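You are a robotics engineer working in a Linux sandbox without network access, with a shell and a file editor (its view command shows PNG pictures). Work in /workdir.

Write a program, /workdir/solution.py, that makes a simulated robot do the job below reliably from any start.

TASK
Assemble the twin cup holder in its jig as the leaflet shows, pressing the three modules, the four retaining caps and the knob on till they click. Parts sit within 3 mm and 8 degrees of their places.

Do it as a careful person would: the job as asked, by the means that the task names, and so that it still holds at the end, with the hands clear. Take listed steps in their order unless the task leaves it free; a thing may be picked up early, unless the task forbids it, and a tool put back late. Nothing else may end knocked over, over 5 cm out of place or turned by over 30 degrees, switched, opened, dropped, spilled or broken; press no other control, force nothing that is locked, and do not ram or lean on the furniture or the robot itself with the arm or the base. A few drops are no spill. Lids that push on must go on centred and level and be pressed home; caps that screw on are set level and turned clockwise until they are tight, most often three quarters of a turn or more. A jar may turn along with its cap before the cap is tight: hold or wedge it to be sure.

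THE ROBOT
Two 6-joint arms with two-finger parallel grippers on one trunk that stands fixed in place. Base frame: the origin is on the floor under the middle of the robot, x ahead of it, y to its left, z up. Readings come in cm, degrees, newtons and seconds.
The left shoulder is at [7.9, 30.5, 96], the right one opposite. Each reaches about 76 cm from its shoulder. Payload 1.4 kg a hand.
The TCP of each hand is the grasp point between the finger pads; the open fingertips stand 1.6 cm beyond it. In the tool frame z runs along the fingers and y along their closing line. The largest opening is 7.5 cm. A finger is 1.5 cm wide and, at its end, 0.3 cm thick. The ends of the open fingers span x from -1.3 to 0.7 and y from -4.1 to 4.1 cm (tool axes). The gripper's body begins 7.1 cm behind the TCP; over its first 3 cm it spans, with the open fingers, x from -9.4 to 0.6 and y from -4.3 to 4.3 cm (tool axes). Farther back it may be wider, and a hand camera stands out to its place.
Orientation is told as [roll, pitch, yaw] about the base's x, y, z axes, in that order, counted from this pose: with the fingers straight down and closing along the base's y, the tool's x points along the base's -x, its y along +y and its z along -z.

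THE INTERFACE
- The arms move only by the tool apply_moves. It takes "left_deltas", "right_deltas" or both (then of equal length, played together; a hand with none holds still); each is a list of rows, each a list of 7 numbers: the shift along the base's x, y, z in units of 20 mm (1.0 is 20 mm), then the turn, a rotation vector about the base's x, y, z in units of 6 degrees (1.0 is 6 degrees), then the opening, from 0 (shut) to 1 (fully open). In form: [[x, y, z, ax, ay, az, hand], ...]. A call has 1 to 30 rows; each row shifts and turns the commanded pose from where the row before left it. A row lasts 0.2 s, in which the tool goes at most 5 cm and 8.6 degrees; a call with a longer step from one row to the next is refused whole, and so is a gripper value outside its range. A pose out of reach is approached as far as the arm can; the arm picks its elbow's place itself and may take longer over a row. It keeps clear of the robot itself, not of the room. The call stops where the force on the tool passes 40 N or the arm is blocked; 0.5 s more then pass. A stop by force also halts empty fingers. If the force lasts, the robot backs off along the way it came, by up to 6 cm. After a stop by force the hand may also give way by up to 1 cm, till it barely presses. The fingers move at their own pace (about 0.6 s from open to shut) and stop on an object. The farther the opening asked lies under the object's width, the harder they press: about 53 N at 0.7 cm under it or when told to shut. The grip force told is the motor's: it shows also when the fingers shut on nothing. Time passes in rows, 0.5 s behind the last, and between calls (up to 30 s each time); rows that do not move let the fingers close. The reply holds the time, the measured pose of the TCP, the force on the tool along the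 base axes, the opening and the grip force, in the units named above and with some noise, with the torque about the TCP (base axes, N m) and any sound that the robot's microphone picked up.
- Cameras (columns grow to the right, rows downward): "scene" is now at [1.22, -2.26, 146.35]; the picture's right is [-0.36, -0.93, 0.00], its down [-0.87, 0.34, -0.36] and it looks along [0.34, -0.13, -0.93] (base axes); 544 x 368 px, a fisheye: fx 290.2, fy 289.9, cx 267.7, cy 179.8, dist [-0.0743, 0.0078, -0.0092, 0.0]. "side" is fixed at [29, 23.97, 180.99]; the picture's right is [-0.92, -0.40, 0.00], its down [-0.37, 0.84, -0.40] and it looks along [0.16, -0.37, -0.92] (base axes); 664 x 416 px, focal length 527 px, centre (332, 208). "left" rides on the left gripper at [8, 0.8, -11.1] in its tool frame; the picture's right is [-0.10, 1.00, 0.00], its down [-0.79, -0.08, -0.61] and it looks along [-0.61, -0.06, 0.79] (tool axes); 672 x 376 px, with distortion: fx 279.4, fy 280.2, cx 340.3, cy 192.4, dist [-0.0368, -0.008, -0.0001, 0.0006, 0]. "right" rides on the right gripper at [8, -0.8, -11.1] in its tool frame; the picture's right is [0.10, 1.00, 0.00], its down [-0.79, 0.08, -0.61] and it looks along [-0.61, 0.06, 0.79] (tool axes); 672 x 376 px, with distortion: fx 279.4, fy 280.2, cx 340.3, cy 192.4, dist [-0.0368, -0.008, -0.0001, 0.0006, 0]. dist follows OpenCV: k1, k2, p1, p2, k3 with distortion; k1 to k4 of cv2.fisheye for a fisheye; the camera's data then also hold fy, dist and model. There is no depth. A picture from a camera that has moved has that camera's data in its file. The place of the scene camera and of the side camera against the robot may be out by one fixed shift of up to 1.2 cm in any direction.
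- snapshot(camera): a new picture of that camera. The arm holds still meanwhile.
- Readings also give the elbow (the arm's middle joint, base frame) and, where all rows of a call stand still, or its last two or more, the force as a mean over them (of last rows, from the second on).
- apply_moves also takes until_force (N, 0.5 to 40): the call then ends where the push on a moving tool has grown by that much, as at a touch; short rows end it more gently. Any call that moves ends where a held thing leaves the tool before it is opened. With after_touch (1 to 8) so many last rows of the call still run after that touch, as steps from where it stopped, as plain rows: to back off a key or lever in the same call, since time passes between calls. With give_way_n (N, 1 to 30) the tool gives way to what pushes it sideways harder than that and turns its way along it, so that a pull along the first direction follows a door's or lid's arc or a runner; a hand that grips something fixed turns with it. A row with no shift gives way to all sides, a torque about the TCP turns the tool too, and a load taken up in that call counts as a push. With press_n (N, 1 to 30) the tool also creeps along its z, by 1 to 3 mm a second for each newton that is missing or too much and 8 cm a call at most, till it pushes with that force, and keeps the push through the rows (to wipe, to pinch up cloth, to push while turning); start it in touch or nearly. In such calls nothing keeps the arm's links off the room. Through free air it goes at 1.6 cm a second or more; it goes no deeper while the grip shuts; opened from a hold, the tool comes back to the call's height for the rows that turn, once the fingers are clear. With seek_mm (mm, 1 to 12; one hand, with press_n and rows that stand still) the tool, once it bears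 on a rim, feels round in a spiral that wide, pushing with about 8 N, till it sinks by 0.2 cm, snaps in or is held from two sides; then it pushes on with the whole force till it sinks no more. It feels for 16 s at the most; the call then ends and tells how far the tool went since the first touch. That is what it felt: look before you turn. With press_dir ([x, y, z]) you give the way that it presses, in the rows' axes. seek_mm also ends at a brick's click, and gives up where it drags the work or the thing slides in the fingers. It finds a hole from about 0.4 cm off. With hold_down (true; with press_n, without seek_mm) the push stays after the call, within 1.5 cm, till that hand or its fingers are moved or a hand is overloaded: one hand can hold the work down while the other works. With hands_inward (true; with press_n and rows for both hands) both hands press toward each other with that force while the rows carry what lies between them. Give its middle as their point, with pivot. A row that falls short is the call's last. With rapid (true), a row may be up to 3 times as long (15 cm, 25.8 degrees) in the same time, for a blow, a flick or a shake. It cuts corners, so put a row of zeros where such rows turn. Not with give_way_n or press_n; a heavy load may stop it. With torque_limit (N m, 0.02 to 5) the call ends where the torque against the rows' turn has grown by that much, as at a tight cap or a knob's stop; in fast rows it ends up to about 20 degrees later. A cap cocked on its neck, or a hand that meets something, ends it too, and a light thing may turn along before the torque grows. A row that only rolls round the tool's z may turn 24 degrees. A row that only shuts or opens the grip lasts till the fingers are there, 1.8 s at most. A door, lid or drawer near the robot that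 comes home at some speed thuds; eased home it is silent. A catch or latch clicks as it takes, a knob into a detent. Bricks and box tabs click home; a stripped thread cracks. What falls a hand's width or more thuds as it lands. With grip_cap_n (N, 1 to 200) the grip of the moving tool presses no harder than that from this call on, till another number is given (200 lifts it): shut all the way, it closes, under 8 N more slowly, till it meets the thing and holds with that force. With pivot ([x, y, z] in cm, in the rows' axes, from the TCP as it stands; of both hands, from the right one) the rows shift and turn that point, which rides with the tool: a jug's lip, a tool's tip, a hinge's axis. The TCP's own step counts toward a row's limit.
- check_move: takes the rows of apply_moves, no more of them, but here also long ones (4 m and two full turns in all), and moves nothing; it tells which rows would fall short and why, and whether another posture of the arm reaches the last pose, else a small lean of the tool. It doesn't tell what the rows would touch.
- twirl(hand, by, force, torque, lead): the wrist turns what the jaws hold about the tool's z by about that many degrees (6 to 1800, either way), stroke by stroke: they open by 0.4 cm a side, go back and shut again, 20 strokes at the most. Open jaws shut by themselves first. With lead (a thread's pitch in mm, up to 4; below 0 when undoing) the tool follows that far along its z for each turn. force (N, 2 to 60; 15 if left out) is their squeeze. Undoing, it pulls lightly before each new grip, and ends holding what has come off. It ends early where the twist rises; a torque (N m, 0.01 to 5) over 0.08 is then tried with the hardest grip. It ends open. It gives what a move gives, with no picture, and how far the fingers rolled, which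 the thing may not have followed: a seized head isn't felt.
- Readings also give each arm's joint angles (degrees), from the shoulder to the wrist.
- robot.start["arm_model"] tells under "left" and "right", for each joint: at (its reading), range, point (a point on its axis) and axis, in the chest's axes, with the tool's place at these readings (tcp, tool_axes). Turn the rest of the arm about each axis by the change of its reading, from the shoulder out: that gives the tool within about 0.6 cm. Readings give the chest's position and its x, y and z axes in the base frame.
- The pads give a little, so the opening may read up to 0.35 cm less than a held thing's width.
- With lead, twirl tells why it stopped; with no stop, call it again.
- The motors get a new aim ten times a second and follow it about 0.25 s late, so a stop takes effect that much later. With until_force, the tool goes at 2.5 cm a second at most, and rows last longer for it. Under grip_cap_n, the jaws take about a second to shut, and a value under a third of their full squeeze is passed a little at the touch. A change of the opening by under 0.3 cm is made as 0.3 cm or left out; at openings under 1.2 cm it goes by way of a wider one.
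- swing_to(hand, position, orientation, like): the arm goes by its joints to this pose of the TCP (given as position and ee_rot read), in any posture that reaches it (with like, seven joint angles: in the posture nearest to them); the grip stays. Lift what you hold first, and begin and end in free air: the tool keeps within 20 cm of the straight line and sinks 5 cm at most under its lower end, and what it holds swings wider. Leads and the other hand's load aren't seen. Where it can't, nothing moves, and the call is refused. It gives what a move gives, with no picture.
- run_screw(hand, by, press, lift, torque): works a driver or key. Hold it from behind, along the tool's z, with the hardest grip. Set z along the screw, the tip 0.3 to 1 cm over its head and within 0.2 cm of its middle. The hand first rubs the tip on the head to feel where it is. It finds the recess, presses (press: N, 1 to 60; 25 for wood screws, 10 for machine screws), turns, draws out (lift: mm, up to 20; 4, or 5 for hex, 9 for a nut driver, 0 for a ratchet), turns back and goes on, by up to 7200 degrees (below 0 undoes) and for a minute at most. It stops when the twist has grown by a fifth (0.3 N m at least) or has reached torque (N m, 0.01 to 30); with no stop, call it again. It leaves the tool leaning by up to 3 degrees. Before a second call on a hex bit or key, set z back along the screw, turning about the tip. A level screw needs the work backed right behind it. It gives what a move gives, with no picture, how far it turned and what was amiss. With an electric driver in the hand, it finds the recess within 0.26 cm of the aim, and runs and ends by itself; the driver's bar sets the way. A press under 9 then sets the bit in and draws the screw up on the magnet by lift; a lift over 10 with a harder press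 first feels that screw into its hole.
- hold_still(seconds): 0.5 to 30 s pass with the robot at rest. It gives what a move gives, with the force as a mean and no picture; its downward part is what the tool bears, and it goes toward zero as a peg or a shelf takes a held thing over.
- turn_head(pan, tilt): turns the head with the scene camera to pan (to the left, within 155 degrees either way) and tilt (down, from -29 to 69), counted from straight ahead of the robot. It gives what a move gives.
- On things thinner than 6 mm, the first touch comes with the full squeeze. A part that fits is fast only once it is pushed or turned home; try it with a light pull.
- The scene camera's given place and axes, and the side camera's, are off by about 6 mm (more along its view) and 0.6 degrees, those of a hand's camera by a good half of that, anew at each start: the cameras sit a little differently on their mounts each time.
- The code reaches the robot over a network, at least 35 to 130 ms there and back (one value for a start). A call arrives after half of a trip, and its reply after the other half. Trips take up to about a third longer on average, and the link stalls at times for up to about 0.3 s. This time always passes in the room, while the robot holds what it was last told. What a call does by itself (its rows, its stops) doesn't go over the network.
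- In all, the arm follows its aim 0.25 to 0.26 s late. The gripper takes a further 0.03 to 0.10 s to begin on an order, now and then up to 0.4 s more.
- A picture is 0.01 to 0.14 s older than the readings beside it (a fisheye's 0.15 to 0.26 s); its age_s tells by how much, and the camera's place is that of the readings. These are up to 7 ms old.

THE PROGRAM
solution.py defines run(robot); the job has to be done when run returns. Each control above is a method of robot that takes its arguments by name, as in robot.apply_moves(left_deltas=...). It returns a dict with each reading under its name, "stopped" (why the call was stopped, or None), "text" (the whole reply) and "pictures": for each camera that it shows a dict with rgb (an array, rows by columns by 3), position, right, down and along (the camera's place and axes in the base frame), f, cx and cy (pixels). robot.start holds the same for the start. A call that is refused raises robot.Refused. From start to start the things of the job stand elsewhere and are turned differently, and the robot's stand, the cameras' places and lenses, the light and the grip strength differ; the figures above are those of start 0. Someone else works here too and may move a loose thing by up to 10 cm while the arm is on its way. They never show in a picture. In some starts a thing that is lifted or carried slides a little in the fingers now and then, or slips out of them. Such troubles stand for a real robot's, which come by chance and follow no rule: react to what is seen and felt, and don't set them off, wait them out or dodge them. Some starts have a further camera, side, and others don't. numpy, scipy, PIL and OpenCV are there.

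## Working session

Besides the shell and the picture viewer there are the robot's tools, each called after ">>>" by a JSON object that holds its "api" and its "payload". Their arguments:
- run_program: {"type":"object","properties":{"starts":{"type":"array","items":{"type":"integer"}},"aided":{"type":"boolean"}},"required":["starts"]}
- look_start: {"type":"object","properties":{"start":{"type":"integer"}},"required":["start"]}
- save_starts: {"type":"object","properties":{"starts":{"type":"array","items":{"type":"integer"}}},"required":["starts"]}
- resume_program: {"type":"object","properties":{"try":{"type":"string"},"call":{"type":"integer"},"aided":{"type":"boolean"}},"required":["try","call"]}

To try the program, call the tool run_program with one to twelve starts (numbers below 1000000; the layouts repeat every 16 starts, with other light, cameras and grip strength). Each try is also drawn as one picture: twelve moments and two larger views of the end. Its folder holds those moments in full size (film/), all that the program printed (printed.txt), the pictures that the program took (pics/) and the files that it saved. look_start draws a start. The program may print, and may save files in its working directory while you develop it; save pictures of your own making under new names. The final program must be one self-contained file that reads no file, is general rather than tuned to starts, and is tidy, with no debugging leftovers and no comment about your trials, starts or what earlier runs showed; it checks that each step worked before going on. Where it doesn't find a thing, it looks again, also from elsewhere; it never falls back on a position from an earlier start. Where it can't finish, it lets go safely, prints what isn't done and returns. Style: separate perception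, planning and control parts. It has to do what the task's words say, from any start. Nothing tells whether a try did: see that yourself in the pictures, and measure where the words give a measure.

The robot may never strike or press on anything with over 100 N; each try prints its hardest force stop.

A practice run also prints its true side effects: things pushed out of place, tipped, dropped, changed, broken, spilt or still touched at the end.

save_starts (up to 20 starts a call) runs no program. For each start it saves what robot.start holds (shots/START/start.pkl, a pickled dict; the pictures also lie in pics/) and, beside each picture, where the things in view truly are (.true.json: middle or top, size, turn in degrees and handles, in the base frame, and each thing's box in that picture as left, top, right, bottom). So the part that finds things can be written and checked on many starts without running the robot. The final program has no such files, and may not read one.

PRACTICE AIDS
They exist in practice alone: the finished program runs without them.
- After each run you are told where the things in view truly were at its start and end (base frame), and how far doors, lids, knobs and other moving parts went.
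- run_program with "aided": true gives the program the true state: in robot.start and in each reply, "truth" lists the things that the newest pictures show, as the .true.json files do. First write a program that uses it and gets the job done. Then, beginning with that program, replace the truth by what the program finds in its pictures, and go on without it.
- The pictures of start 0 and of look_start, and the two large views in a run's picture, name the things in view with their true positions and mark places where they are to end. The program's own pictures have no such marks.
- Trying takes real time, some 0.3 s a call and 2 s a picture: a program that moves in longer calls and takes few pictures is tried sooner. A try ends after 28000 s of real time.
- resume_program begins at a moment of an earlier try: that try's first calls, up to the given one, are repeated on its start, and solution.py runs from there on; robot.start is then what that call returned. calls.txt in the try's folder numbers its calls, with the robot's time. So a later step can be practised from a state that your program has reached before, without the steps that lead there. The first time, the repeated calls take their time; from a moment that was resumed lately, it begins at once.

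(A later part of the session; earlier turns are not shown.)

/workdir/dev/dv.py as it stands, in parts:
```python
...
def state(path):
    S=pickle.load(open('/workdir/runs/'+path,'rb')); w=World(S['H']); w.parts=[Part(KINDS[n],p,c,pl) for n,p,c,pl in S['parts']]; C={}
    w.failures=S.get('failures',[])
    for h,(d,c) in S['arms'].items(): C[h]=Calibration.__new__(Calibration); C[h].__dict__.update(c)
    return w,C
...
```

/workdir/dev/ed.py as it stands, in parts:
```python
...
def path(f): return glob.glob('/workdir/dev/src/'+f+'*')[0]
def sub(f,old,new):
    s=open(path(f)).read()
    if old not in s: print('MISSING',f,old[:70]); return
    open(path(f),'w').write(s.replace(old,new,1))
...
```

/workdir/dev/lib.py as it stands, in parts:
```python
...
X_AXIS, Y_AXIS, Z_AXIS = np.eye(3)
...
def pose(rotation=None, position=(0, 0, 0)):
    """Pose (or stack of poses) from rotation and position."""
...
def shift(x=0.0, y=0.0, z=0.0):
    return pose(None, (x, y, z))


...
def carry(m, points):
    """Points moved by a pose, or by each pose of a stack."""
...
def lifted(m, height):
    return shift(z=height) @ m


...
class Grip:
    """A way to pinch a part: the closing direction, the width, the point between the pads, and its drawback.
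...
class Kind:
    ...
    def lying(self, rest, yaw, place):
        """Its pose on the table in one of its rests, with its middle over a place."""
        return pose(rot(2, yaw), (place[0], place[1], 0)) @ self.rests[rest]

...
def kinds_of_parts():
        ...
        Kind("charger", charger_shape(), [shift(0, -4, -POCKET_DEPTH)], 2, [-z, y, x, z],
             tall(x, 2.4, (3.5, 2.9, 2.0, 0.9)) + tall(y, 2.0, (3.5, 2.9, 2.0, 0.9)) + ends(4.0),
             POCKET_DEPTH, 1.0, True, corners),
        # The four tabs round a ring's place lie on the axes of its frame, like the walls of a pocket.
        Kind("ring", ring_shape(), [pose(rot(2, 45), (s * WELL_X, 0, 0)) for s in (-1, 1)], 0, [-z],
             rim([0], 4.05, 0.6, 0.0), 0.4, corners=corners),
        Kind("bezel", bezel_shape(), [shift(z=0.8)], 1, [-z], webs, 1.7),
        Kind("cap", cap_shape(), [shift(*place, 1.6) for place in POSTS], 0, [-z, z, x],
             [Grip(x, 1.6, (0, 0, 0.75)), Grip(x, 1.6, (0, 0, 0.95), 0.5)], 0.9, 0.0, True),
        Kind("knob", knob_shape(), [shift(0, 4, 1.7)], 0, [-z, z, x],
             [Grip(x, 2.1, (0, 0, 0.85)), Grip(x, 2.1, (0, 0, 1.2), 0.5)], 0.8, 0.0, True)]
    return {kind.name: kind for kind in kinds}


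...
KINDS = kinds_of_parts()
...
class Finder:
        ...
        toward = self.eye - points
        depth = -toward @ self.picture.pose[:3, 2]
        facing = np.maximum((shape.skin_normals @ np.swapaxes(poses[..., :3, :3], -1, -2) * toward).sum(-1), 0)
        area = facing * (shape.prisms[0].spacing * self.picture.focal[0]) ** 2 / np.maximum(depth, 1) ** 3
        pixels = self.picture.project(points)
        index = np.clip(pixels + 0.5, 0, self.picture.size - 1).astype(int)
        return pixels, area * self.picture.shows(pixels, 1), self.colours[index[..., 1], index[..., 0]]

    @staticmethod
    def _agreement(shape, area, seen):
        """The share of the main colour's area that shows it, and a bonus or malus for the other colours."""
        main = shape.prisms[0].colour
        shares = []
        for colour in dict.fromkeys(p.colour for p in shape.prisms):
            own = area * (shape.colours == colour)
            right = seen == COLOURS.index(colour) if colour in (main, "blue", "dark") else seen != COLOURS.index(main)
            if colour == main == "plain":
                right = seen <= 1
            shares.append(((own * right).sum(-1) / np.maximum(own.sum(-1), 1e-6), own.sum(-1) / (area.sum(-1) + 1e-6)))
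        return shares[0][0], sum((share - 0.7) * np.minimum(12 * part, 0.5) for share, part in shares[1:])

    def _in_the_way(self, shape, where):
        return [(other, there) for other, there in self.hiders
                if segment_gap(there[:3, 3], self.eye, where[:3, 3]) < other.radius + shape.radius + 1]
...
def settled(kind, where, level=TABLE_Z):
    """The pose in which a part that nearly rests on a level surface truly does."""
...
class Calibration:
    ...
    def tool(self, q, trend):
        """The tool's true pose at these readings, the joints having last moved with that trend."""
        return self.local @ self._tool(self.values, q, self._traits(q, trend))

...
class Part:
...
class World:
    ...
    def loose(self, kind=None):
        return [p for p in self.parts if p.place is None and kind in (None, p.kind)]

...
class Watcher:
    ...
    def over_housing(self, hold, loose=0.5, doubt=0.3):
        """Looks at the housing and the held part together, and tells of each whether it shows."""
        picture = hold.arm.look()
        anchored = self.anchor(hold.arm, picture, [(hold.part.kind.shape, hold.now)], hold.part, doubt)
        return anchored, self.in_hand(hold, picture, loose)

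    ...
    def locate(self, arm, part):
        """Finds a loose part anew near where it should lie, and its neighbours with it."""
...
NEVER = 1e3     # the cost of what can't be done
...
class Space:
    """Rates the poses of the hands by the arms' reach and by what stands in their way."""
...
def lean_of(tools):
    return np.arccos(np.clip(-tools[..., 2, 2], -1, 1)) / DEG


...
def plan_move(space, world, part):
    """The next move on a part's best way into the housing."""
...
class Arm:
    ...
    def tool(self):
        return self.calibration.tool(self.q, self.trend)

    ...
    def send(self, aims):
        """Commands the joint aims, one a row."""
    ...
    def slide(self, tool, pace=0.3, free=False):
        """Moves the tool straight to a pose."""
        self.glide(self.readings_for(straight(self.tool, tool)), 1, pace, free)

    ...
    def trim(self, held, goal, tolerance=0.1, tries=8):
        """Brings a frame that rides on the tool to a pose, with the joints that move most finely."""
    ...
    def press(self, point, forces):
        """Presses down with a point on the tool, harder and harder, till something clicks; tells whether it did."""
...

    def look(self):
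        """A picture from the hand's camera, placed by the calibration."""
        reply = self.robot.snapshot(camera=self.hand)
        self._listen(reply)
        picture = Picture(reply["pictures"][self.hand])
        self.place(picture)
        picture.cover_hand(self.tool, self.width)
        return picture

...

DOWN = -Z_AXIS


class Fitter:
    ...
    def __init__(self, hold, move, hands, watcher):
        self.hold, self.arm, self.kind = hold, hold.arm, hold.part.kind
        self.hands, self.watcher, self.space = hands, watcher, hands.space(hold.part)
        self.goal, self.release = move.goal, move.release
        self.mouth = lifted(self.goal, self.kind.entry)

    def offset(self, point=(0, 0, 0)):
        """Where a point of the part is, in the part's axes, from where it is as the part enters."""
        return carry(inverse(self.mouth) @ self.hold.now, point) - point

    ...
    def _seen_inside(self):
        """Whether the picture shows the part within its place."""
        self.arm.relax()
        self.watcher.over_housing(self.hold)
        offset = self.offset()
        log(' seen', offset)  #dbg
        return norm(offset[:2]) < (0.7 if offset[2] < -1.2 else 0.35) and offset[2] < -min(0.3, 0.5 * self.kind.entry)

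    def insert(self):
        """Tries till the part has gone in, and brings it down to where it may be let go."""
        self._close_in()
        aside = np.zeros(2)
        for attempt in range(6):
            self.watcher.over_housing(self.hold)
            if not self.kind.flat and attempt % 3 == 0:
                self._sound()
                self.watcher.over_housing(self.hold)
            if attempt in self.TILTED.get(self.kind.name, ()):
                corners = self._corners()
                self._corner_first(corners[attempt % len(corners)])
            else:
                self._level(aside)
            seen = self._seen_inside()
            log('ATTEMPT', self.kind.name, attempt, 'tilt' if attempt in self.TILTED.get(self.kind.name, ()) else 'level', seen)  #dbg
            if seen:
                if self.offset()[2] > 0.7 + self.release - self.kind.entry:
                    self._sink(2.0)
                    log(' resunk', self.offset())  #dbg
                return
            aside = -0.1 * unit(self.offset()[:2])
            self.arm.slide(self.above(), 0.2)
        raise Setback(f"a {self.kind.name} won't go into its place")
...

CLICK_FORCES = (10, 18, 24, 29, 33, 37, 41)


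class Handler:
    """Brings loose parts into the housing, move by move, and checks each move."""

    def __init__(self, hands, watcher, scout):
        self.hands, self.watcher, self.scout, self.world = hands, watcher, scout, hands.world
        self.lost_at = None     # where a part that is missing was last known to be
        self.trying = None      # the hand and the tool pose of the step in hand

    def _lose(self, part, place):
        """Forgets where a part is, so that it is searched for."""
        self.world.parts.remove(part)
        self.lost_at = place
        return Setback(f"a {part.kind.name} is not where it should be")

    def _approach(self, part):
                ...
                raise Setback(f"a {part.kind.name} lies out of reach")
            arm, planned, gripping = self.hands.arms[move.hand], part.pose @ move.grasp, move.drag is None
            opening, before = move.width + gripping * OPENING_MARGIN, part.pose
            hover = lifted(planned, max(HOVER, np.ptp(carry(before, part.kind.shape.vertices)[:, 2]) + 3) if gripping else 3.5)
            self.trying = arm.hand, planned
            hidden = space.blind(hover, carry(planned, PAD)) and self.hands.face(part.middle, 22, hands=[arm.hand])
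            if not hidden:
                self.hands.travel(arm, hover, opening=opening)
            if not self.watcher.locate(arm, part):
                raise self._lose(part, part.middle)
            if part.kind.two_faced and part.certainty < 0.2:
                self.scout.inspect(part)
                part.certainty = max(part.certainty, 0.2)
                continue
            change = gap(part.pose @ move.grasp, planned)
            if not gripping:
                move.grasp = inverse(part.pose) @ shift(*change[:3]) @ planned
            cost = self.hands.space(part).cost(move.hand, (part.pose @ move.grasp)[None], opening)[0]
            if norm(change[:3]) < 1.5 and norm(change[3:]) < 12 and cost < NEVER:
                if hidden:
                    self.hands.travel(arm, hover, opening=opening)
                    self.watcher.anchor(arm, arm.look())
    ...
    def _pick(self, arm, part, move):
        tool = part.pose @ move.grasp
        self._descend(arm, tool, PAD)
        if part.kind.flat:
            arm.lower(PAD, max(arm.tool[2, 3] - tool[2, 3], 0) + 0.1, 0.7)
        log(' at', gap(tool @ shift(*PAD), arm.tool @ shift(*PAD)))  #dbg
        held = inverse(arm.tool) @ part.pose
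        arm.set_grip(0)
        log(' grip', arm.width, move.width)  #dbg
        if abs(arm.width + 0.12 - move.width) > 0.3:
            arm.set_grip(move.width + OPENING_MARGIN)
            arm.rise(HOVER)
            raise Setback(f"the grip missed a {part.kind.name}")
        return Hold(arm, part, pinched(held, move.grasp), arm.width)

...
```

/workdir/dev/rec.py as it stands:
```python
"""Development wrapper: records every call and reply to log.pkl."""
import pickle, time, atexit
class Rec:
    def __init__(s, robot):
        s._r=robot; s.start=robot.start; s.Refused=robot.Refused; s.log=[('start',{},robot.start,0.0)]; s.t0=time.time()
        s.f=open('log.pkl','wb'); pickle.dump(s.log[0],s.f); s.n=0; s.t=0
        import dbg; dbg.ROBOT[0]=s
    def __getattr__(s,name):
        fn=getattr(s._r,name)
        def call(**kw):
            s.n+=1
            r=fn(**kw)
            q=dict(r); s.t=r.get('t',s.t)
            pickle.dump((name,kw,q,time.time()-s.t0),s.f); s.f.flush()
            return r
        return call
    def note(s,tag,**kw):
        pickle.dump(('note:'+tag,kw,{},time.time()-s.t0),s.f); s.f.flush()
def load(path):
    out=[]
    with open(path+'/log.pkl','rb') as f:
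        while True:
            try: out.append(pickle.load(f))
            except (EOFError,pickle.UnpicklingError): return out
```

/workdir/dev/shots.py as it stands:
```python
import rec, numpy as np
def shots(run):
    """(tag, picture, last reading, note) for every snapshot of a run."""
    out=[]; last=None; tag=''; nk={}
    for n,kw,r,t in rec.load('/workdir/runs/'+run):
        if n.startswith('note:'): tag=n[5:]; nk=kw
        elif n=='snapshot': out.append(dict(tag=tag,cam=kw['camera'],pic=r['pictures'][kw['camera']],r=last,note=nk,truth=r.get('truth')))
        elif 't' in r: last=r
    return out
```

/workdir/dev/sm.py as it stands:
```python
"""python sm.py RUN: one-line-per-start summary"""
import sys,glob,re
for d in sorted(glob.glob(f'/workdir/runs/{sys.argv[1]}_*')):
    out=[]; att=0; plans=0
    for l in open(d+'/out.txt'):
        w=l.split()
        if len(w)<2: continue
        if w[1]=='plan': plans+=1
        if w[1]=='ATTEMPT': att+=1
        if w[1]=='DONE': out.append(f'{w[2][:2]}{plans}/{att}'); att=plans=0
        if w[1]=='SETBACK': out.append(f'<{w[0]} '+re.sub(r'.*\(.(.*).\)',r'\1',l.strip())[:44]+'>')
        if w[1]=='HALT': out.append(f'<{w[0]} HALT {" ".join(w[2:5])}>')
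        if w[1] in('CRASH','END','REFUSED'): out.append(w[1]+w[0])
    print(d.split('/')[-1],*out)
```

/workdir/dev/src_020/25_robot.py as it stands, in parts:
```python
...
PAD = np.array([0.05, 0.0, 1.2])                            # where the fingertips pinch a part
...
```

```bash
cd /workdir/dev; awk '$1>=1125 && $1<=1185' ../runs/022_start43/out.txt | grep -v trim | cut -c1-190; echo; awk '$1>=1120 && $1<=1175' ../runs/022_start40/out.txt | grep -v trim | cut -c1-190
```

```text
1126  dragged 1.00 [.60 -2.28 .10 -.49 -.19 -.57] [.35 -5.49 .00]
1127  dragged 1.00 [.76 -4.32 .12 -.49 -.66 -.18] [.35 -5.49 .00]
1129  dragged 1.00 [.76 -5.46 .15 -.25 -.61 .11] [.35 -5.49 .00]
1137   anchor #238 .72 220 [.08 -.03 .20 -.45 4.06 -.35]
1137   cand bezel .83 1.44 [5.30 18.51 -5.09] False
1137 plan bezel right  lean 45 45 cost 22.06 place None .00 pad [10.56 .00 .75]
1141   locate bezel #239  .69 1.76 .30 [-.30 -.23 -.22 -.23 .22 -.66]
1153  at [-.12 -.17 -.02 -.04 -.17 -.19]
1154  grip 2.01 2.07
1159   held #240 .74 673 [.09 .03 -.05 -.06 .20 -.47]
1161   HALT stopped in row 7 (right hand): the held thing left the tool; the commanded pose is now the measured one [.28 1.27 1.79 -2.04 .46 .51]
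1167 SETBACK Halted('stopped in row 7 (right hand): the held thing left the tool; the commanded pose is now the measured one')
1170   anchor #241 .72 178 [-.09 -.12 .12 .99 3.09 1.37]
1170   cand bezel .80 1.60 [13.99 14.58 -5.25] False
1170 plan bezel right  lean 13 13 cost 12.56 place 0 .00 pad [5.70 -4.87 .78]
1175   locate bezel #242  .68 1.64 .30 [-.04 .07 -.19 -.51 -.07 .90]
1183  at [.02 -.08 -.13 .17 .55 -.09]
1184  grip 2.04 2.15

1123  at [.25 .14 .17 .25 -.52 .16]
1124  grip 2.03 2.15
1126   held #255 .72 598 [.05 -.09 -.05 1.42 -.15 .11]
1130   anchor #256 .71 150 [-.07 -.05 .32 .56 1.86 .66]
1130   slipped .35 .76
1130   held #257 .76 601 [.23 .11 .20 -2.37 3.58 1.20]
1133   anchor #258 .70 143 [-.06 -.05 -.02 .16 .33 .19]
1133   held #259 .75 601 [.00 -.00 .01 .00 .04 .02]
1141  hover [.05 .08 .18]
1144  touch [.03 .00 -.06]
1148  stir [.03 .02 -.02]
1152  stir [.10 .02 -.04]
1152   anchor #260 .65 137 [.06 -.08 .05 .16 .26 -.34]
1152   slipped .38 .61
1152   held #261 .61 633 [.19 .29 .26 -10.10 2.77 5.19]
1152  seen [.08 -.26 -.42]
1152 ATTEMPT bezel 0 level True
1155   HALT stopped in row 7 (right hand): the held thing left the tool; the commanded pose is now the measured one [-.60 -7.05 19.46 -18.94 1.02 1.66]
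1159 SETBACK Halted('stopped in row 7 (right hand): the held thing left the tool; the commanded pose is now the measured one')
1162   anchor #262 .54 506 [-.30 -.01 1.66 .47 -1.74 .25]
1167   anchor #263 .37 513 [.12 -.35 .68 -1.74 -1.65 -.58]
```

```bash
cd /workdir/dev; python sm.py 022 | cut -c1-900
```

```text
022_start32 ma1/1 ma2/1 gr1/2 gr2/1 <328 a grip finger is not where it should be> gr3/1 gr2/1 gr2/1 gr4/1 di2/2 la3/1 ch3/2 ri2/1 ri1/1 be1/1 ca1/4 ca1/1 ca1/1 <1461 a cap is not where it should be> <1464 HALT stopped in row> <1472 a cap is not where it should be> <1491 a cap is not where it should be> <1503 a cap is not where it should be> ca6/2 kn1/1 END1647
022_start37 ma1/1 ma5/1 gr1/1 gr1/1 gr1/1 gr1/1 gr2/1 gr2/1 di4/1 la3/1 ch2/1 ri2/1 ri2/1 be2/1 ca1/1 ca1/1 ca1/1 ca1/3 kn1/2 END1412
022_start39 ma2/1 ma2/1 gr1/1 gr1/1 gr1/1 gr2/1 gr3/1 gr2/1 di4/4 la3/1 ch3/2 ri1/1 ri2/2 be3/1 ca1/1 ca1/2 ca1/1 ca1/1 kn1/2 END1605
022_start40 ma3/1 ma1/1 <246 the grip missed a grip finger> <250 a grip finger is not where it should be> gr3/1 gr1/1 gr2/1 gr2/1 gr2/1 gr2/1 di2/2 la3/1 ch3/2 ri2/1 ri2/1 <1155 HALT stopped in row> <1159 ight hand): the held thing left the tool; th> be1/1 ca1/1 ca1/1 ca1/1 ca1/1 kn1/1 END1484
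022_start42 ma1/1 ma1/1 gr1/1 <206 the grip missed a grip finger> gr2/1 gr1/1 gr2/1 gr2/1 gr2/1 di4/1 la3/1 ch3/1 ri2/1 ri2/1 <994 the grip missed a bezel> be4/1 ca1/1 ca1/1 ca1/1 ca2/2 kn1/2 END1372
022_start43 ma1/1 ma2/1 gr1/1 gr2/1 gr1/1 gr1/1 gr2/2 gr2/3 di3/2 la3/1 ch2/1 ri2/1 ri2/1 <1161 HALT stopped in row> <1167 ight hand): the held thing left the tool; th> be3/3 ca1/1 ca1/3 ca1/2 <1542 HALT stopped in row> ca2/2 kn1/2 END1626
022_start44 ma1/2 ma1/1 gr1/1 gr1/1 gr2/1 gr2/1 gr2/1 gr2/1 di3/1 la3/1 ch6/2 ri1/2 ri2/1 <1088 the grip missed a bezel> <1110 the grip missed a bezel> be7/1 ca1/1 ca1/1 ca1/6 ca1/1 kn1/1 END1535
022_start45 ma1/1 ma2/1 gr1/1 gr1/1 gr2/1 <341 a grip finger is not where it should be> gr2/1 gr2/2 gr2/1 di3/2 la4/1 ch2/1 ri1/1 ri1/1 <1052 HALT out of reach> <1052 out of reach> be2/1 ca1/2 ca1/1 ca1/2 ca2/3 kn1/2 END1432
022_start46 ma1/6 ma4/1 gr1/1 gr1/1 gr1/1 gr1/1 gr2/1 gr2/1 di4/1 la3/1 ch2/1 ri1/1 ri2/1 be2/1 ca1/1 ca1/1 ca1/1 ca1/1 kn1/6 END1508
022_start47 <108 the grip missed a mat> ma4/1 ma2/1 gr1/1 gr1/1 gr1/1 gr1/1 gr2/1 gr2/1 di3/1 la4/1 ch2/1 ri1/1 ri2/1 be2/1 ca1/1 ca1/1 <1240 HALT stopped in row> <1257 a cap is not where it should be> <1261 a cap lies out of reach> <1261 a cap lies out of reach> ca4/2 <1322 a cap lies out of reach> <1322 a cap lies out of reach> <1322 a cap lies out of reach> <1322 a cap lies out of reach> <1322 a cap lies out of reach> <1322 a cap lies out of reach> <1322 a cap lies out of reach> <1322 a cap lies out of reach> <1322 a cap lies out of reach> <1322 a cap lies out of reach> <1322 a cap lies out of reach> <1322 a cap lies out of reach> <1322 a cap lies out of reach> <1322 a cap lies out of reach> CRASH1322
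```

```bash
cd /workdir/dev; for x in 40:222:252 42:190:216 42:975:1004 44:1066:1125 47:92:122; do IFS=: read s a b <<< "$x"; echo "== $s"; awk -v a=$a -v b=$b '$1>=a && $1<=b' ../runs/022_start$s/out.txt | grep -v -e trim -e cand -e anchor | cut -c1-150; done
```

```text
== 40
223   slipped .69 .72
223   held #54 .69 225 [.02 -.01 -.03 .20 .13 .08]
224  hover [-.01 .19 .35]
226  touch [.10 -.20 -.79]
228  sunk [.08 -.13 -2.94]
229   slipped .60 .58
229   held #56 .60 129 [.01 -.00 -.02 1.23 3.30 .12]
229  seen [.08 -.16 -2.82]
229 ATTEMPT mat 0 level True
231  resunk [.02 -.14 -2.72]
233   placed #58 .59 .81 198 [-.03 -.00 -.18 -.64 -.48 1.87]
233 DONE mat
233 STATE 144 cpu 38.32 MB 358
233 plan grip finger right  lean 10 10 cost 2.37 place 5 .00 pad [-.25 .00 2.60]
237   locate grip finger #60 A .79 1.00 .30 [.07 .03 -.11 -.20 -.24 -1.58]
242  at [.07 .07 -.22 -.11 -.01 -.02]
243  grip .00 .80
246 SETBACK Setback('the grip missed a grip finger')
246 plan grip finger right  lean 10 10 cost 2.64 place 3 .00 pad [-.20 .00 2.60]
250   locate grip finger #62 A -.17 1.00 .30 [-.16 .22 .00 .01 -.00 -.77]
250 SETBACK Setback('a grip finger is not where it should be')
== 42
191  right [.08 -.06 -1.24]
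192  sunk [.12 -.04 -1.24]
193   held #50 .63 59 [.00 -.00 .01 -.00 -.00 -.00]
193  seen [-.04 -.02 -1.14]
193 ATTEMPT grip finger 0 tilt True
196   placed #52 .79 .75 104 [.05 .01 -.08 .35 -.39 .26]
196 DONE grip finger
196 STATE 124 cpu 35.05 MB 251
196 plan grip finger right  lean 10 10 cost 3.74 place 2 .00 pad [-.25 .00 2.60]
198   locate grip finger #53  .88 1.00 .30 [.23 -.38 .18 .24 .45 .08]
202  at [.12 -.04 .03 .10 -.15 -.12]
203  grip 1.19 .80
206 SETBACK Setback('the grip missed a grip finger')
206 plan grip finger right  lean 10 10 cost 3.64 place 2 .00 pad [-.25 .00 2.60]
212   locate grip finger #54  .89 .67 .30 [.58 .08 .01 -.40 -.10 -.38]
216  at [.19 .01 .04 -.01 -.08 -.40]
== 42
976   placed #217 .85 .87 395 [-.12 -.01 .01 -.31 -.12 .00]
976 DONE ring
976 STATE 610 cpu 62.60 MB 329
976 plan bezel right  lean 13 13 cost 13.19 place 0 .00 pad [5.70 -4.87 .78]
981   locate bezel #219 A .56 1.72 1.00 [.29 -.28 .02 .34 -.20 .27]
989  at [-.62 -.01 -.65 -.35 2.16 -.07]
990  grip .00 2.15
994 SETBACK Setback('the grip missed a bezel')
994 plan bezel right  lean 13 13 cost 13.72 place 0 .00 pad [5.70 -4.87 .78]
1001   locate bezel #221 A .66 1.92 1.00 [.85 .34 -.11 -.01 -.45 2.89]
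1001 plan bezel right drag lean 30 30 cost 23.03 place None .00 pad [8.49 -.20 .50]
== 44
1066   placed #236 .94 .97 316 [.08 -.09 -.20 -.22 -.92 .00]
1066 DONE ring
1066 STATE 664 cpu 70.24 MB 343
1066 plan bezel right  lean 12 12 cost 14.33 place 0 .00 pad [5.70 -4.87 .74]
1074   locate bezel #238 A .68 1.60 1.00 [.01 -.31 -.08 .50 .10 -.00]
1084  at [-.62 -.18 -.76 .25 1.73 -.15]
1085  grip .00 2.15
1088 SETBACK Setback('the grip missed a bezel')
1088 plan bezel right  lean 19 19 cost 15.65 place 0 .00 pad [5.70 -4.87 .87]
1095   locate bezel #240 A .75 1.84 1.00 [.30 .33 -.37 -.27 .54 1.89]
1095 plan bezel right  lean 23 23 cost 16.56 place 0 .00 pad [5.70 -4.87 .90]
1097   locate bezel #242 A .74 1.56 1.00 [.04 .23 -.36 -.35 .41 .03]
1106  at [-.58 -.14 -.59 -.61 1.75 .07]
1107  grip .00 2.15
1110 SETBACK Setback('the grip missed a bezel')
1110 plan bezel right  lean 13 13 cost 18.91 place 0 .00 pad [5.70 -4.87 .78]
1117   locate bezel #244 A .67 1.72 1.00 [.67 .27 .28 .49 -1.12 1.08]
1117 plan bezel right drag lean 38 38 cost 26.77 place None .00 pad [8.60 -.22 .65]
1125   locate bezel #245  .59 .70 1.00 [-.28 .03 -.27 -.33 -.01 .14]
== 47
99   locate mat #22 A .89 1.00 .30 [.03 -.08 -.00 -.35 .19 .08]
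104  at [-.07 -.15 .04 .09 .00 -.32]
105  grip .00 1.04
108 SETBACK Setback('the grip missed a mat')
108 plan mat left  lean 35 35 cost 8.81 place None .00 pad [.00 .00 .71]
111   locate mat #24 A .79 1.00 .30 [5.50 3.42 -.05 .03 -.08 1.54]
111 plan mat left  lean 15 15 cost 8.65 place None .00 pad [.00 .00 .59]
114   locate mat #25  .88 1.00 .30 [-.12 .18 -.08 .01 .13 -.53]
120  at [-.09 .00 .05 .02 .04 -.04]
121  grip .88 1.04
122   held #26 .78 232 [.02 -.01 .04 -.02 .04 .56]
```

```bash
cd /workdir/dev; for x in 45:1036:1062 43:1530:1570 46:100:215; do IFS=: read s a b <<< "$x"; echo "== $s"; awk -v a=$a -v b=$b '$1>=a && $1<=b' ../runs/022_start$s/out.txt | grep -v -e trim -e cand -e slipped | cut -c1-170; done
```

```text
== 45
1039   anchor #230 .79 346 [.03 .13 -.10 .13 .23 -.08]
1039   placed #231 .90 .93 407 [-.11 .04 -.02 -.04 -.12 -.00]
1039 DONE ring
1039 STATE 672 cpu 65.47 MB 340
1039 plan bezel right  lean 6 6 cost 14.33 place 0 .00 pad [5.70 -4.87 .60]
1047   anchor #232 .69 195 [.44 .13 .11 -.32 -.31 .06]
1047   locate bezel #233 A .73 1.52 .88 [.13 -.08 .02 .23 -.40 .29]
1052   TEXT right hand out of reach, approached as far as the arm can row 1 (row 1: the arm can't take that pose from this posture; short by .6 cm and 1.0 degrees)
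1052   HALT out of reach [-.96 -7.64 14.88 -8.56 1.14 -.71]
1052 SETBACK Halted('out of reach')
1052 plan bezel right  lean 21 21 cost 15.83 place 0 .00 pad [5.70 -4.87 .77]
1060   anchor #234 .67 171 [.20 .11 .08 .02 .18 .04]
1060   locate bezel #235 A .78 1.38 1.00 [.02 -.05 -.05 -.08 -.05 -.04]
== 43
1530  hover [-.21 .09 .11]
1531  touch [-.18 -.02 -.24]
1535  stir [-.16 .06 -.36]
1537  sunk [.01 .09 -.45]
1537   anchor #324 .64 590 [-.05 .08 -.04 .33 -.11 -.13]
1537   held #325 .73 26 [-.01 -.00 -.01 -.00 -.00 -.00]
1537  seen [.02 .17 -.32]
1537 ATTEMPT cap 1 level True
1539  press 10 2.09 [-.2, .4, 11.6] 0 [-.20 4.67 2.52 2.27 5.63 .02]
1540  press 18 1.80 [-.6, -.3, 19.2] 0 [-.05 7.54 3.88 6.01 10.77 .00]
1542   TEXT heard snap
1542   HALT stopped in row 4 (right hand): the arm was blocked (hand on something outside); the commanded pose is now the measured one [-.23 10.05 5.70 6.43 15.30 .08]
1547 DONE cap
1547 STATE 971 cpu 74.01 MB 327
1547 plan knob right  lean 15 15 cost 2.96 place 0 .00 pad [.00 -.00 .85]
1557   locate knob #326  .77 1.00 .30 [-.24 -.33 -.45 .74 -.14 .00]
1561  at [-.14 .10 -.20 .46 .43 -.14]
1562  grip 1.95 2.10
1564   held #327 .62 37 [-.02 -.04 -.01 .00 .08 .00]
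== 46
102  at [-.07 -.06 .18 .10 -.05 -.03]
103  grip .86 1.04
105   held #22 .62 250 [.08 -.00 .07 .05 -.30 .63]
111   anchor #23 .97 528 [.08 .01 -.00 .07 -.09 .37]
111   held #24 .64 250 [-.01 .00 -.00 .02 .24 .30]
113   anchor #25 .96 569 [-.09 -.08 .04 -.15 .14 -.21]
113   held #26 .62 247 [-.02 -.00 -.02 -.11 -.10 -.08]
114  hover [.08 .21 .37]
118  touch [-.00 .22 -.05]
122  stir [.05 .25 -.03]
126  stir [.09 .23 -.03]
126   anchor #27 .94 557 [.18 .19 .04 -.01 -.03 -.04]
126   held #28 .63 241 [-.01 .00 .00 .16 -.36 -.08]
126  seen [.23 .16 .05]
126 ATTEMPT mat 0 level False
128   anchor #29 .97 561 [.04 .02 .10 .00 -.07 .07]
128   held #30 .62 242 [.02 .01 .00 -.05 .07 .10]
128  hover [-.01 -.02 .53]
132  touch [-.13 -.40 -.18]
136  stir [-.13 -.40 -.16]
140  stir [-.16 -.37 -.18]
141   anchor #31 .93 550 [-.04 -.06 -.04 -.13 .07 -.07]
141   held #32 .63 240 [.00 .00 -.01 -.06 -.11 -.01]
141  seen [-.24 -.26 -.04]
141 ATTEMPT mat 1 level False
142   anchor #33 .96 558 [.09 .01 .11 .01 -.19 .07]
142   held #34 .60 241 [.02 .00 .00 -.06 .10 -.01]
145  hover [.09 .04 .29]
148  touch [.01 -.10 -.16]
152  stir [.00 -.08 -.14]
156  stir [-.00 -.08 -.15]
157   anchor #35 .94 557 [-.16 -.15 -.06 -.05 .16 -.32]
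157   held #36 .62 240 [-.01 -.00 -.01 .29 -.19 -.06]
157  seen [-.10 .10 .01]
157 ATTEMPT mat 2 level False
159   anchor #37 .96 558 [.06 .06 .02 .09 -.12 .12]
159   held #38 .62 241 [.00 .00 .00 -.13 .01 -.02]
160  hover [.26 -.00 .30]
163  touch [.22 -.14 -.10]
167  stir [.24 -.09 -.06]
171  stir [.19 -.04 -.10]
172   anchor #39 .94 559 [-.08 .01 -.08 .16 .10 -.14]
172   held #40 .62 240 [.00 .00 -.00 .16 -.07 -.02]
172  seen [.19 .02 .04]
172 ATTEMPT mat 3 level False
174   anchor #41 .96 556 [.02 -.01 .06 -.12 .01 -.03]
174   held #42 .65 241 [.00 -.00 -.00 .16 .02 .14]
177  hover [-.12 .05 .42]
180  touch [-.16 -.10 -.12]
184  stir [-.15 -.06 -.08]
188  stir [-.17 -.08 -.10]
189   anchor #43 .93 548 [-.06 -.16 .11 -.09 -.06 -.12]
189   held #44 .64 242 [-.01 .00 -.01 .07 -.16 .00]
189  seen [-.31 .08 .06]
189 ATTEMPT mat 4 level False
191   anchor #45 .96 561 [.07 .16 -.09 .06 .01 .18]
191   held #46 .62 241 [.01 .00 .00 -.22 .15 .15]
192  hover [.16 .06 .65]
194  touch [-.09 -.32 -.74]
196  sunk [-.08 -.42 -2.80]
197   anchor #47 .92 537 [-.14 -.05 -.09 .14 .04 .22]
197   held #48 .54 89 [-.03 .00 -.02 -.06 .61 .24]
197  seen [-.07 -.23 -2.51]
197 ATTEMPT mat 5 level True
199  resunk [-.01 -.21 -4.97]
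202   anchor #49 .92 583 [-.04 -.09 .10 -.19 -.01 -.04]
202   placed #50 .33 .85 95 [.01 .11 -.22 -.75 -1.31 .85]
202 DONE mat
202 STATE 119 cpu 34.36 MB 251
202 plan mat left  lean 0 0 cost 17.09 place None .00 pad [.00 .00 .46]
208   locate mat #51  .89 1.00 .30 [.03 -.03 -.16 -.24 .14 -.31]
214  at [.09 -.04 .06 -.08 -.06 .01]
214  grip .90 1.04
```

```bash
cd /workdir/dev; python - <<'EOF'
from ed import *
sub('85','CLICK_FORCES = (10, 18, 24, 29, 33, 37, 41)\n\n\nclass Handler','class Handler')
sub('80','DOWN = -Z_AXIS\n','DOWN = -Z_AXIS\nCLICK_FORCES = (10, 18, 24, 29, 33, 37, 41)\n')
sub('80','''        self.mouth = lifted(self.goal, self.kind.entry)
''','''        self.mouth, self.clicks = lifted(self.goal, self.kind.entry), hands.clicks

    @property
    def clicked(self):
        return self.kind.clicks and self.hands.clicks > self.clicks
''')
sub('80','''    def insert(self):
''','''    def _astride(self):
        """Whether a cap or the knob has got past the tip of its post. A hard push would flick it off the tip."""
        if self.offset()[2] > -0.52 and not self.arm.press(self.hold.pose[:3, 3], CLICK_FORCES[:1]):
            self.watcher.over_housing(self.hold)
            log(' astride', self.offset())  #dbg
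        return self.clicked or self.offset()[2] < -0.52

    def insert(self):
''')
sub('80','''            seen = self._seen_inside()
''','''            seen = self._seen_inside()
            seen = self.clicked or (seen and (not self.kind.stud or self._astride()))
''')
sub('80','''                if self.offset()[2] > 0.7 + self.release - self.kind.entry:
''','''                if self.offset()[2] > 0.7 + self.release - self.kind.entry and not self.clicked:
''')
sub('30','[Grip(x, 1.6, (0, 0, 0.75)), Grip(x, 1.6, (0, 0, 0.95), 0.5)]','[Grip(x, 1.6, (0, 0, height), cost) for height, cost in ((0.75, 0), (0.95, 0.5), (0.4, 2))]')
sub('30','[Grip(x, 2.1, (0, 0, 0.85)), Grip(x, 2.1, (0, 0, 1.2), 0.5)]','[Grip(x, 2.1, (0, 0, height), cost) for height, cost in ((0.85, 0), (1.2, 0.5), (0.5, 2))]')
sub('85','''    @staticmethod
    def _descend(arm, tool, point):
        """Comes down on a pose from above, aimed by a point on the tool."""
        arm.slide(lifted(tool, 1.8))
        arm.trim(shift(*point), lifted(tool, 1.8) @ shift(*point), 0.2)
        arm.slide(tool, 0.15)
''','''    @staticmethod
    def _descend(arm, tool, point, pauses=(1.8,)):
        """Comes down on a pose from above, and pauses at some heights to aim a point on the tool."""
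        for height in pauses:
            arm.slide(lifted(tool, height))
            arm.trim(shift(*point), lifted(tool, height) @ shift(*point), 0.2)
        arm.slide(tool, 0.15)
''')
sub('85','''        self._descend(arm, tool, PAD)
''','''        self._descend(arm, tool, PAD, (1.8, 1.1) if part.kind.flat else (1.8,))
''')
sub('85','''            if not self.watcher.locate(arm, part):
                raise self._lose(part, part.middle)
''','''            if not self.watcher.locate(arm, part):
                arm.settle()
                log('RELOOK')  #dbg
                if not self.watcher.locate(arm, part):
                    raise self._lose(part, part.middle)
''')
sub('70','''    def look(self):''','''    def settle(self):
        """Gives the arm a moment to come to rest."""
        self.send([self.aim] * 6)

    def look(self):''')
EOF
python build.py; cat src/63_drags.py src/25_robot.py
```

```text
# ======================================================================================
# Planning: drawing a part over the table to where it can be gripped
# ======================================================================================

DRAG_COST = 30.0
SHIFT_COST = {True: 5.0, False: 25.0}       # for flat parts, and for those that may tip over
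FLANK_SLOPE = 0.2


def plan_drag(space, part):
    """The best move that draws a part nearer. The hand lies on its side, which is how it reaches farthest."""
    kind = part.kind
    skin = carry(part.pose, kind.shape.skin)
    top = skin[skin[:, 2] > skin[:, 2].max() - 0.1]
    leans, rolls, beyond, openings = (grid.ravel() for grid in np.meshgrid(
        np.arange(50, 76, 2.5), (-90, 90), (1.2, 0.8, 0.4, 0.0, -0.4), (0.0, 3.5, MAX_OPENING)))
    moves = []
    for hand, swerve, length in itertools.product(HANDS, np.arange(-40, 41, 10), (9.0, 6.0)):
        away = part.middle - BASE[hand]
        yaw = np.arctan2(away[1], away[0]) / DEG + swerve
        away = rot(2, yaw) @ X_AXIS
        along, across, _ = ((top - top.mean(0)) @ rot(2, yaw)).T
        edge = top.mean(0) + away * (along[np.abs(across) < 0.4].min() + 1.0 if kind.flat else along.max())
        axes = attitude(yaw, leans) @ rot(2, rolls)
        tips = TIP + np.outer(-np.sign(axes[:, 2, 1]) * (openings / 2 + 0.3), Y_AXIS) - 0.3 * X_AXIS
        tools = pose(axes, edge + np.outer(beyond, away) - np.outer(FLANK_SLOPE * np.maximum(beyond, 0), Z_AXIS)
                     - (axes @ tips[..., None])[..., 0])
        way = np.outer(np.linspace(0, length, 5), -away)
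        cost = np.max([space.cost(hand, shift(*step) @ tools, openings) for step in way], 0)
        cost += 2 * (1.2 - beyond) + (leans - 50) / 10 + (9 - length) + (swerve / 30) ** 2
        cost += 15 * (space.relief.height(skin[::5] + way[:, None], Relief.NEAR).max() > TABLE_Z + 0.1)
        body = carry(lifted(tools, TABLE_Z - edge[2]), BODY_CLOUD) + way[:, None, None]     # if the fingers slip off
        cost += 8 * (space.relief.height(body, Relief.WIDE) > np.maximum(body[..., 2], TABLE_Z)).any((0, 2))
        best = cost.argmin()
        moves.append(Move(hand, inverse(part.pose) @ tools[best], openings[best], shift(*way[-1]) @ part.pose,
                          DRAG_COST + cost[best], drag=way[-1]))
    return min(moves, key=lambda move: move.cost)


def draw_point(part, way):
    """Where shut fingers can draw a part along from: in a hole that lies in line with that way, else on its top."""
    line = part.middle + np.outer(np.arange(0, part.kind.shape.radius, 0.1), way)
    free = part.kind.shape.distance(carry(inverse(part.pose), line))
    hole = np.flatnonzero(free[:np.flatnonzero(np.r_[True, free < 0]).max()] > 1.0)
    if len(hole):
        return np.r_[line[hole[-1], :2], TABLE_Z], 1.0
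    skin = carry(part.pose, part.kind.shape.skin)
    return skin[skin[:, 2] > skin[:, 2].max() - 0.1].mean(0), 0.0


def plan_shift(router, part):
    """The best move that draws a part along with shut fingers to where it is easier to grip, or None."""
    space, kind = router.space, part.kind
    swerves, leans, rolls = (grid.ravel() for grid in np.meshgrid(
        np.arange(-40, 41, 20), np.arange(0, 61, 7.5), np.arange(-90, 91, 30)))
    skin, moves = carry(part.pose, kind.shape.skin[::5]), []
    for angle, hand in itertools.product(np.arange(0, 360, 90 if kind.name == "bezel" else 45), HANDS):
        way = rot(2, angle + heading(part.pose) * kind.flat) @ X_AXIS
        point, slack = draw_point(part, way)
        away = point - BASE[hand]
        axes = attitude(np.arctan2(away[1], away[0]) / DEG + swerves, leans) @ rot(2, rolls)
        tools = pose(axes, point - axes @ TIP)
        tools[:, 2, 3] += point[2] - finger_points(tools, np.zeros(len(tools)))[..., 2].min(1)
        free = kind.shape.distance(finger_points(inverse(part.pose) @ tools, np.zeros(len(tools)))).min(1)
        cost = space.cost(hand, tools, 0.0) + (leans / 30) ** 2 + NEVER * (free < 0.3 * slack - 0.1)
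        for length in (1.5, 3.0, 4.5, 6.0, 7.5, 9.0):
            cost = np.maximum(cost, space.cost(hand, shift(*way * (length + slack)) @ tools, 0.0))
            heights = space.relief.height(skin + way * length, Relief.TIGHT)
            if cost.min() >= NEVER or heights.max() > TABLE_Z + 0.1 or router.world.room(skin + way * length).min() < 1:
                break
            moves.append(Move(hand, inverse(part.pose) @ tools[cost.argmin()], 0.0, shift(*way * length) @ part.pose,
                              cost.min() + 0.2 * length + 4 * (not slack), drag=way * (length + slack),
                              hooked=bool(slack)))
    if not moves:
        return None
    goals = np.array([move.goal for move in moves])
    shorts = np.array([shift(*-0.8 * unit(move.drag)) @ move.goal for move in moves])
    ease = np.minimum(router.ease(goals), NEVER) + np.minimum(router.ease(shorts), 30) / 4
    best = min(zip(moves, ease), key=lambda option: option[0].cost + option[1])[0]
    best.cost += SHIFT_COST[kind.flat] + router.first_move(best.goal).cost
    return best


def plan_move(space, world, part):
    """The next move on a part's best way into the housing."""
    router = Router(part.kind, space, world)
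    moves = [router.first_move(part.pose)]
    if moves[0].cost > SHIFT_COST[part.kind.flat] + 12 and not part.aloft:
        moves.append(plan_shift(router, part))
    if moves[0].cost > DRAG_COST and min(norm(part.middle[:2] - BASE[hand][:2]) for hand in HANDS) > 58:
        moves.append(plan_drag(space, part))
    return min(filter(None, moves), key=lambda move: move.cost)


# ======================================================================================
# Models: the robot
# ======================================================================================
# Joints are counted alike for both arms: azimuth, shoulder, elbow, wrist pitch, wrist side, roll.

HANDS = ("left", "right")
SIDE = {"left": 1, "right": -1}
BASE = {hand: np.array([6.0, 30.0 * side, 96.0]) for hand, side in SIDE.items()}
SHOULDER_OUT, UPPER_ARM, FOREARM, WRIST, HAND, TCP_OUT = 2.0, 26.4, 25.22, 7.4, 16.64, 4.39
ELBOW_STRAIGHT = 13.79
JOINT_LOW = np.array([-148, -88, ELBOW_STRAIGHT, -88, -88, -118.0])
JOINT_HIGH = np.array([148, 118, 175, 88, 88, 118.0])
STIFFNESS = np.array([80, 80, 80, 10, 10, 10.0]) * DEG      # N m per degree
FINGERS_DOWN = np.diag([-1.0, 1.0, -1.0])
MAX_OPENING = 7.5
TIP = np.array([0.05, 0.0, 1.6])                            # middle of the fingertips, in the tool frame
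TIP_EDGE = np.array([0.55, 0.0, 1.58])                      # their edge that touches first when the hand leans
PAD = np.array([0.05, 0.0, 1.2])                            # where the fingertips pinch a part


def links(hand, q):
    """Shoulder, elbow, pitch joint and wrist centre, the frame of the wrist link, and the tool's pose."""
    azimuth, shoulder, elbow, pitch, side, roll = np.moveaxis(np.asarray(q, float), -1, 0)
    plane = rot(2, azimuth)
    p1 = BASE[hand] + plane[..., 0] * SHOULDER_OUT
    p2 = p1 + (plane @ rot(1, shoulder))[..., 2] * UPPER_ARM
    p3 = p2 + (plane @ rot(1, shoulder + elbow - ELBOW_STRAIGHT))[..., 2] * FOREARM
    wrist = plane @ rot(1, shoulder + elbow + pitch - 180)
    p4 = p3 - wrist[..., 2] * WRIST
    palm = wrist @ rot(0, side) @ rot(2, roll)
    return (p1, p2, p3, p4), wrist, pose(palm @ FINGERS_DOWN, p4 + palm @ np.array([-TCP_OUT, 0, -HAND]))


def forward(hand, q):
    return links(hand, q)[2]


def backward(hand, tool, least_bend=None):
    """Joint angles for a tool pose or a stack of them.

    Out of reach they are NaN or, if the elbow's least bend is given, those that come nearest.
    """
    palm = tool[..., :3, :3] @ FINGERS_DOWN
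    centre = tool[..., :3, 3] - palm @ np.array([-TCP_OUT, 0, -HAND]) - BASE[hand]
    azimuth = np.arctan2(centre[..., 1], centre[..., 0]) / DEG
    rest = rot(2, -azimuth) @ palm
    side = np.arcsin(np.clip(-rest[..., 1, 2], -1, 1))
    lean = np.arctan2(rest[..., 0, 2], rest[..., 2, 2])
    roll = np.arctan2(rest[..., 1, 0], rest[..., 1, 1])
    out = np.hypot(centre[..., 0], centre[..., 1]) - SHOULDER_OUT + WRIST * np.sin(lean)
    up = centre[..., 2] + WRIST * np.cos(lean)
    with np.errstate(invalid="ignore"):
        bend = np.arccos((out ** 2 + up ** 2 - UPPER_ARM ** 2 - FOREARM ** 2) / (2 * UPPER_ARM * FOREARM))
    if least_bend is not None:
        bend = np.fmax(bend, least_bend * DEG)
    shoulder = np.arctan2(out, up) - np.arctan2(FOREARM * np.sin(bend), UPPER_ARM + FOREARM * np.cos(bend))
    elbow = bend + ELBOW_STRAIGHT * DEG
    return np.stack([azimuth * DEG, shoulder, elbow, lean + np.pi - shoulder - elbow, side, roll], -1) / DEG


def within_limits(q, margin=4.0):
    return np.clip(q, JOINT_LOW + margin, JOINT_HIGH - margin)


def joint_axes(hand, q):
    """A point on each joint's axis and its direction, the wrist link's frame, and the tool's pose."""
    (p1, p2, p3, p4), wrist, tool = links(hand, q)
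    across = wrist[..., 1]
    axes = np.stack([Z_AXIS + 0 * across, across, across, across, wrist[..., 0], -tool[..., :3, 2]], -2)
    return np.stack([BASE[hand] + 0 * p1, p1, p2, p3, p4, p4], -2), axes, wrist, tool


def torques_for(hand, q, force, point):
    """Joint torques (N m) with which the arm puts that force on a point."""
    points, axes, _, _ = joint_axes(hand, q)
    return (np.cross(point - points, force) * axes).sum(-1) / 100


def weight_torques(hand, q):
    """Rough torques (N m) of the arm's own weight about its joints."""
    points, axes, wrist, tool = joint_axes(hand, q)
    p1, p2, p3, p4 = (points[..., k, :] for k in range(1, 5))
    masses = ((1.47, (p1 + p2) / 2), (0.98, (p2 + p3) / 2), (0.47, p3 - 5.5 * wrist[..., 2]), (0.4, p4),
              (0.6, carry(tool, [-3.4, 0, -8.6])))
    total = np.zeros(np.shape(q))
    for last, (mass, centre) in enumerate(masses, 2):
        moment = np.cross(centre[..., None, :] - points, -9.81 * mass * Z_AXIS)
        total[..., :last] += (moment * axes).sum(-1)[..., :last] / 100
    return total


def camera_mount(hand):
    """Nominal pose of the hand's camera in the tool frame."""
    angles = [90 + 7.08 * SIDE[hand], -37.56, 4.32 * SIDE[hand]]
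    return pose(Rotation.from_euler("zyx", angles, degrees=True).as_matrix(), (8.0, 0.8 * SIDE[hand], -11.1))


def attitude(yaw, lean=0.0, sideways=0.0):
    """Tool axes with the fingers down, turned by yaw and leaning away from the hand's camera."""
    return rot(2, yaw) @ rot(1, -np.asarray(lean, float)) @ rot(0, sideways) @ FINGERS_DOWN


# Outlines of one finger in the tool frame, with the jaws shut: the outer edge of the face toward
# the camera, and the far edge of the gripping face.
FINGER_FRONT = np.array([(0.62, y, z) for y, z in ((0.31, 1.2), (0.49, 0.2), (0.65, -0.8), (0.96, -1.8),
                                                   (1.4, -2.8), (1.81, -3.8), (2.23, -4.8), (2.54, -5.8))])
FINGER_BACK = np.array([(-0.71, 0, 1.19), (-1.24, 0, 0.59), (-1.75, 0, 0.01), (-2.65, 0.07, -0.93),
                        (-3.41, 0.12, -1.78), (-4.05, 0.16, -2.49)])
FINGER_POINT = np.vstack([FINGER_FRONT[:3], FINGER_BACK[:4], [(x, y, 1.6) for x in (0.6, -0.5) for y in (0, 0.27)],
                          [(0.6, 0, -0.7)]])
FINGER_ROOT = np.vstack([FINGER_FRONT[2:], FINGER_BACK[3:],
                         [(0.6, 0, -0.7), (-5.6, 0.2, -3.0), (-5.6, 1.5, -7.0), (0.6, 0.2, -7.0), (0.6, 2.6, -6.7)]])


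def finger_cloud():
    """Points on one shut finger, from its tip to the gripper's body."""
    sections = [(1.6, -0.5, 0.3), (1.2, -0.75, 0.32), (0.7, -1.2, 0.4), (0.1, -1.75, 0.5), (-0.7, -2.6, 0.65),
                (-1.6, -3.8, 0.9), (-2.5, -5.2, 1.3), (-3.4, -7.7, 1.65)]
    points = []
    for z, back, thick in sections:
        points += [(0.62, 0, z), (back, 0, z)]
        points += [(x, thick, z) for x in np.linspace(0.62, back, 3 if z > -1 else 4)]
    return np.array(points)


FINGER_CLOUD = finger_cloud()
BODY_CLOUD = np.array([*itertools.product((-9.4, -6.0, -2.7, 0.6), (-4.3, -1.5, 1.5, 4.3), (-7.1,)),
                       *itertools.product((-9.4, 0.6), (-4.3, 4.3), (-10.0,)),
                       *itertools.product((-9.4,), (-2.0, 0.0, 2.0), (-3.6,)),
                       *((x, y, z) for x, z in ((7.2, -11.5), (8.8, -10.5), (10.0, -12.1)) for y in (-1.9, 0, 1.9)),
                       (4.0, 0.0, -11.0)])
WRIST_CLOUD = np.array([*itertools.product((-4.0, 10.0), (-3.0, 3.0), (-3.5, 3.5)), (0, -5, 7.4), (0, 5, 7.4)])


def on_both_fingers(points, opening):
    """The points of one shut finger, on either finger at that opening."""
    opened = points + np.multiply.outer(opening, Y_AXIS)[..., None, :] / 2
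    return np.stack([opened, opened * (1, -1, 1)], -3)


def finger_points(tools, openings):
    """Points on both fingers, for a tool pose and its opening or for stacks of them."""
    points = on_both_fingers(FINGER_CLOUD, openings)
    return carry(tools, points.reshape(*points.shape[:-3], 2 * len(FINGER_CLOUD), 3))
```

```bash
cd /workdir/dev; python - <<'EOF'
from dv import *
w,C=state('022_start47/state_826.pkl') if __import__('os').path.exists('/workdir/runs/022_start47/state_826.pkl') else (None,None)
print([(p.kind.name,p.middle) for p in w.loose()])
for name in ('cap','knob'):
    K=KINDS[name]
    for spot in ((45,-30),(55,10),(62,-40),(38,0)):
        p=Part(K,K.lying(1,0.,spot)); w.parts.append(p)
        t=time.time(); out=[]
        for n in range(5):
            m=plan_move(Space(w,C,p),w,p)
            out.append(f"{m.hand[0]} c{m.cost:.0f} lean {lean_of(p.pose@m.grasp):.0f}->{lean_of(m.goal@m.grasp):.0f} z{carry(m.grasp,PAD)[2]:.2f} up{m.goal[2,2]:.2f} {'drag' if m.drag is not None else m.place}")
            if m.cost>=NEVER or m.place is not None: break
            p.pose=settled(K,m.goal) if m.drag is None else shift(*m.drag)@p.pose
        print(name,spot,out,round(time.time()-t,1)); w.parts.remove(p)
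EOF
```

```text
[('knob', array([ 51.6 , -41.  ,  74.75])), ('cap', array([ 58.52, -24.15,  74.6 ]))]
cap (45, -30) ['r c1000 lean 0->0 z0.75 up-1.00 None'] 3.7
cap (55, 10) ['l c1000 lean 20->10 z0.75 up-0.98 None'] 5.0
cap (62, -40) ['r c1002 lean 40->40 z0.40 up-1.00 None'] 3.0
cap (38, 0) ['l c1000 lean 0->0 z0.75 up-1.00 None'] 6.2
knob (45, -30) ['r c1000 lean 0->0 z0.85 up-1.00 None'] 3.8
knob (55, 10) ['l c1000 lean 20->20 z0.85 up-1.00 None'] 5.0
knob (62, -40) ['r c1000 lean 40->40 z0.85 up-1.00 None'] 3.0
knob (38, 0) ['l c1000 lean 0->0 z0.85 up-1.00 None'] 6.3
```

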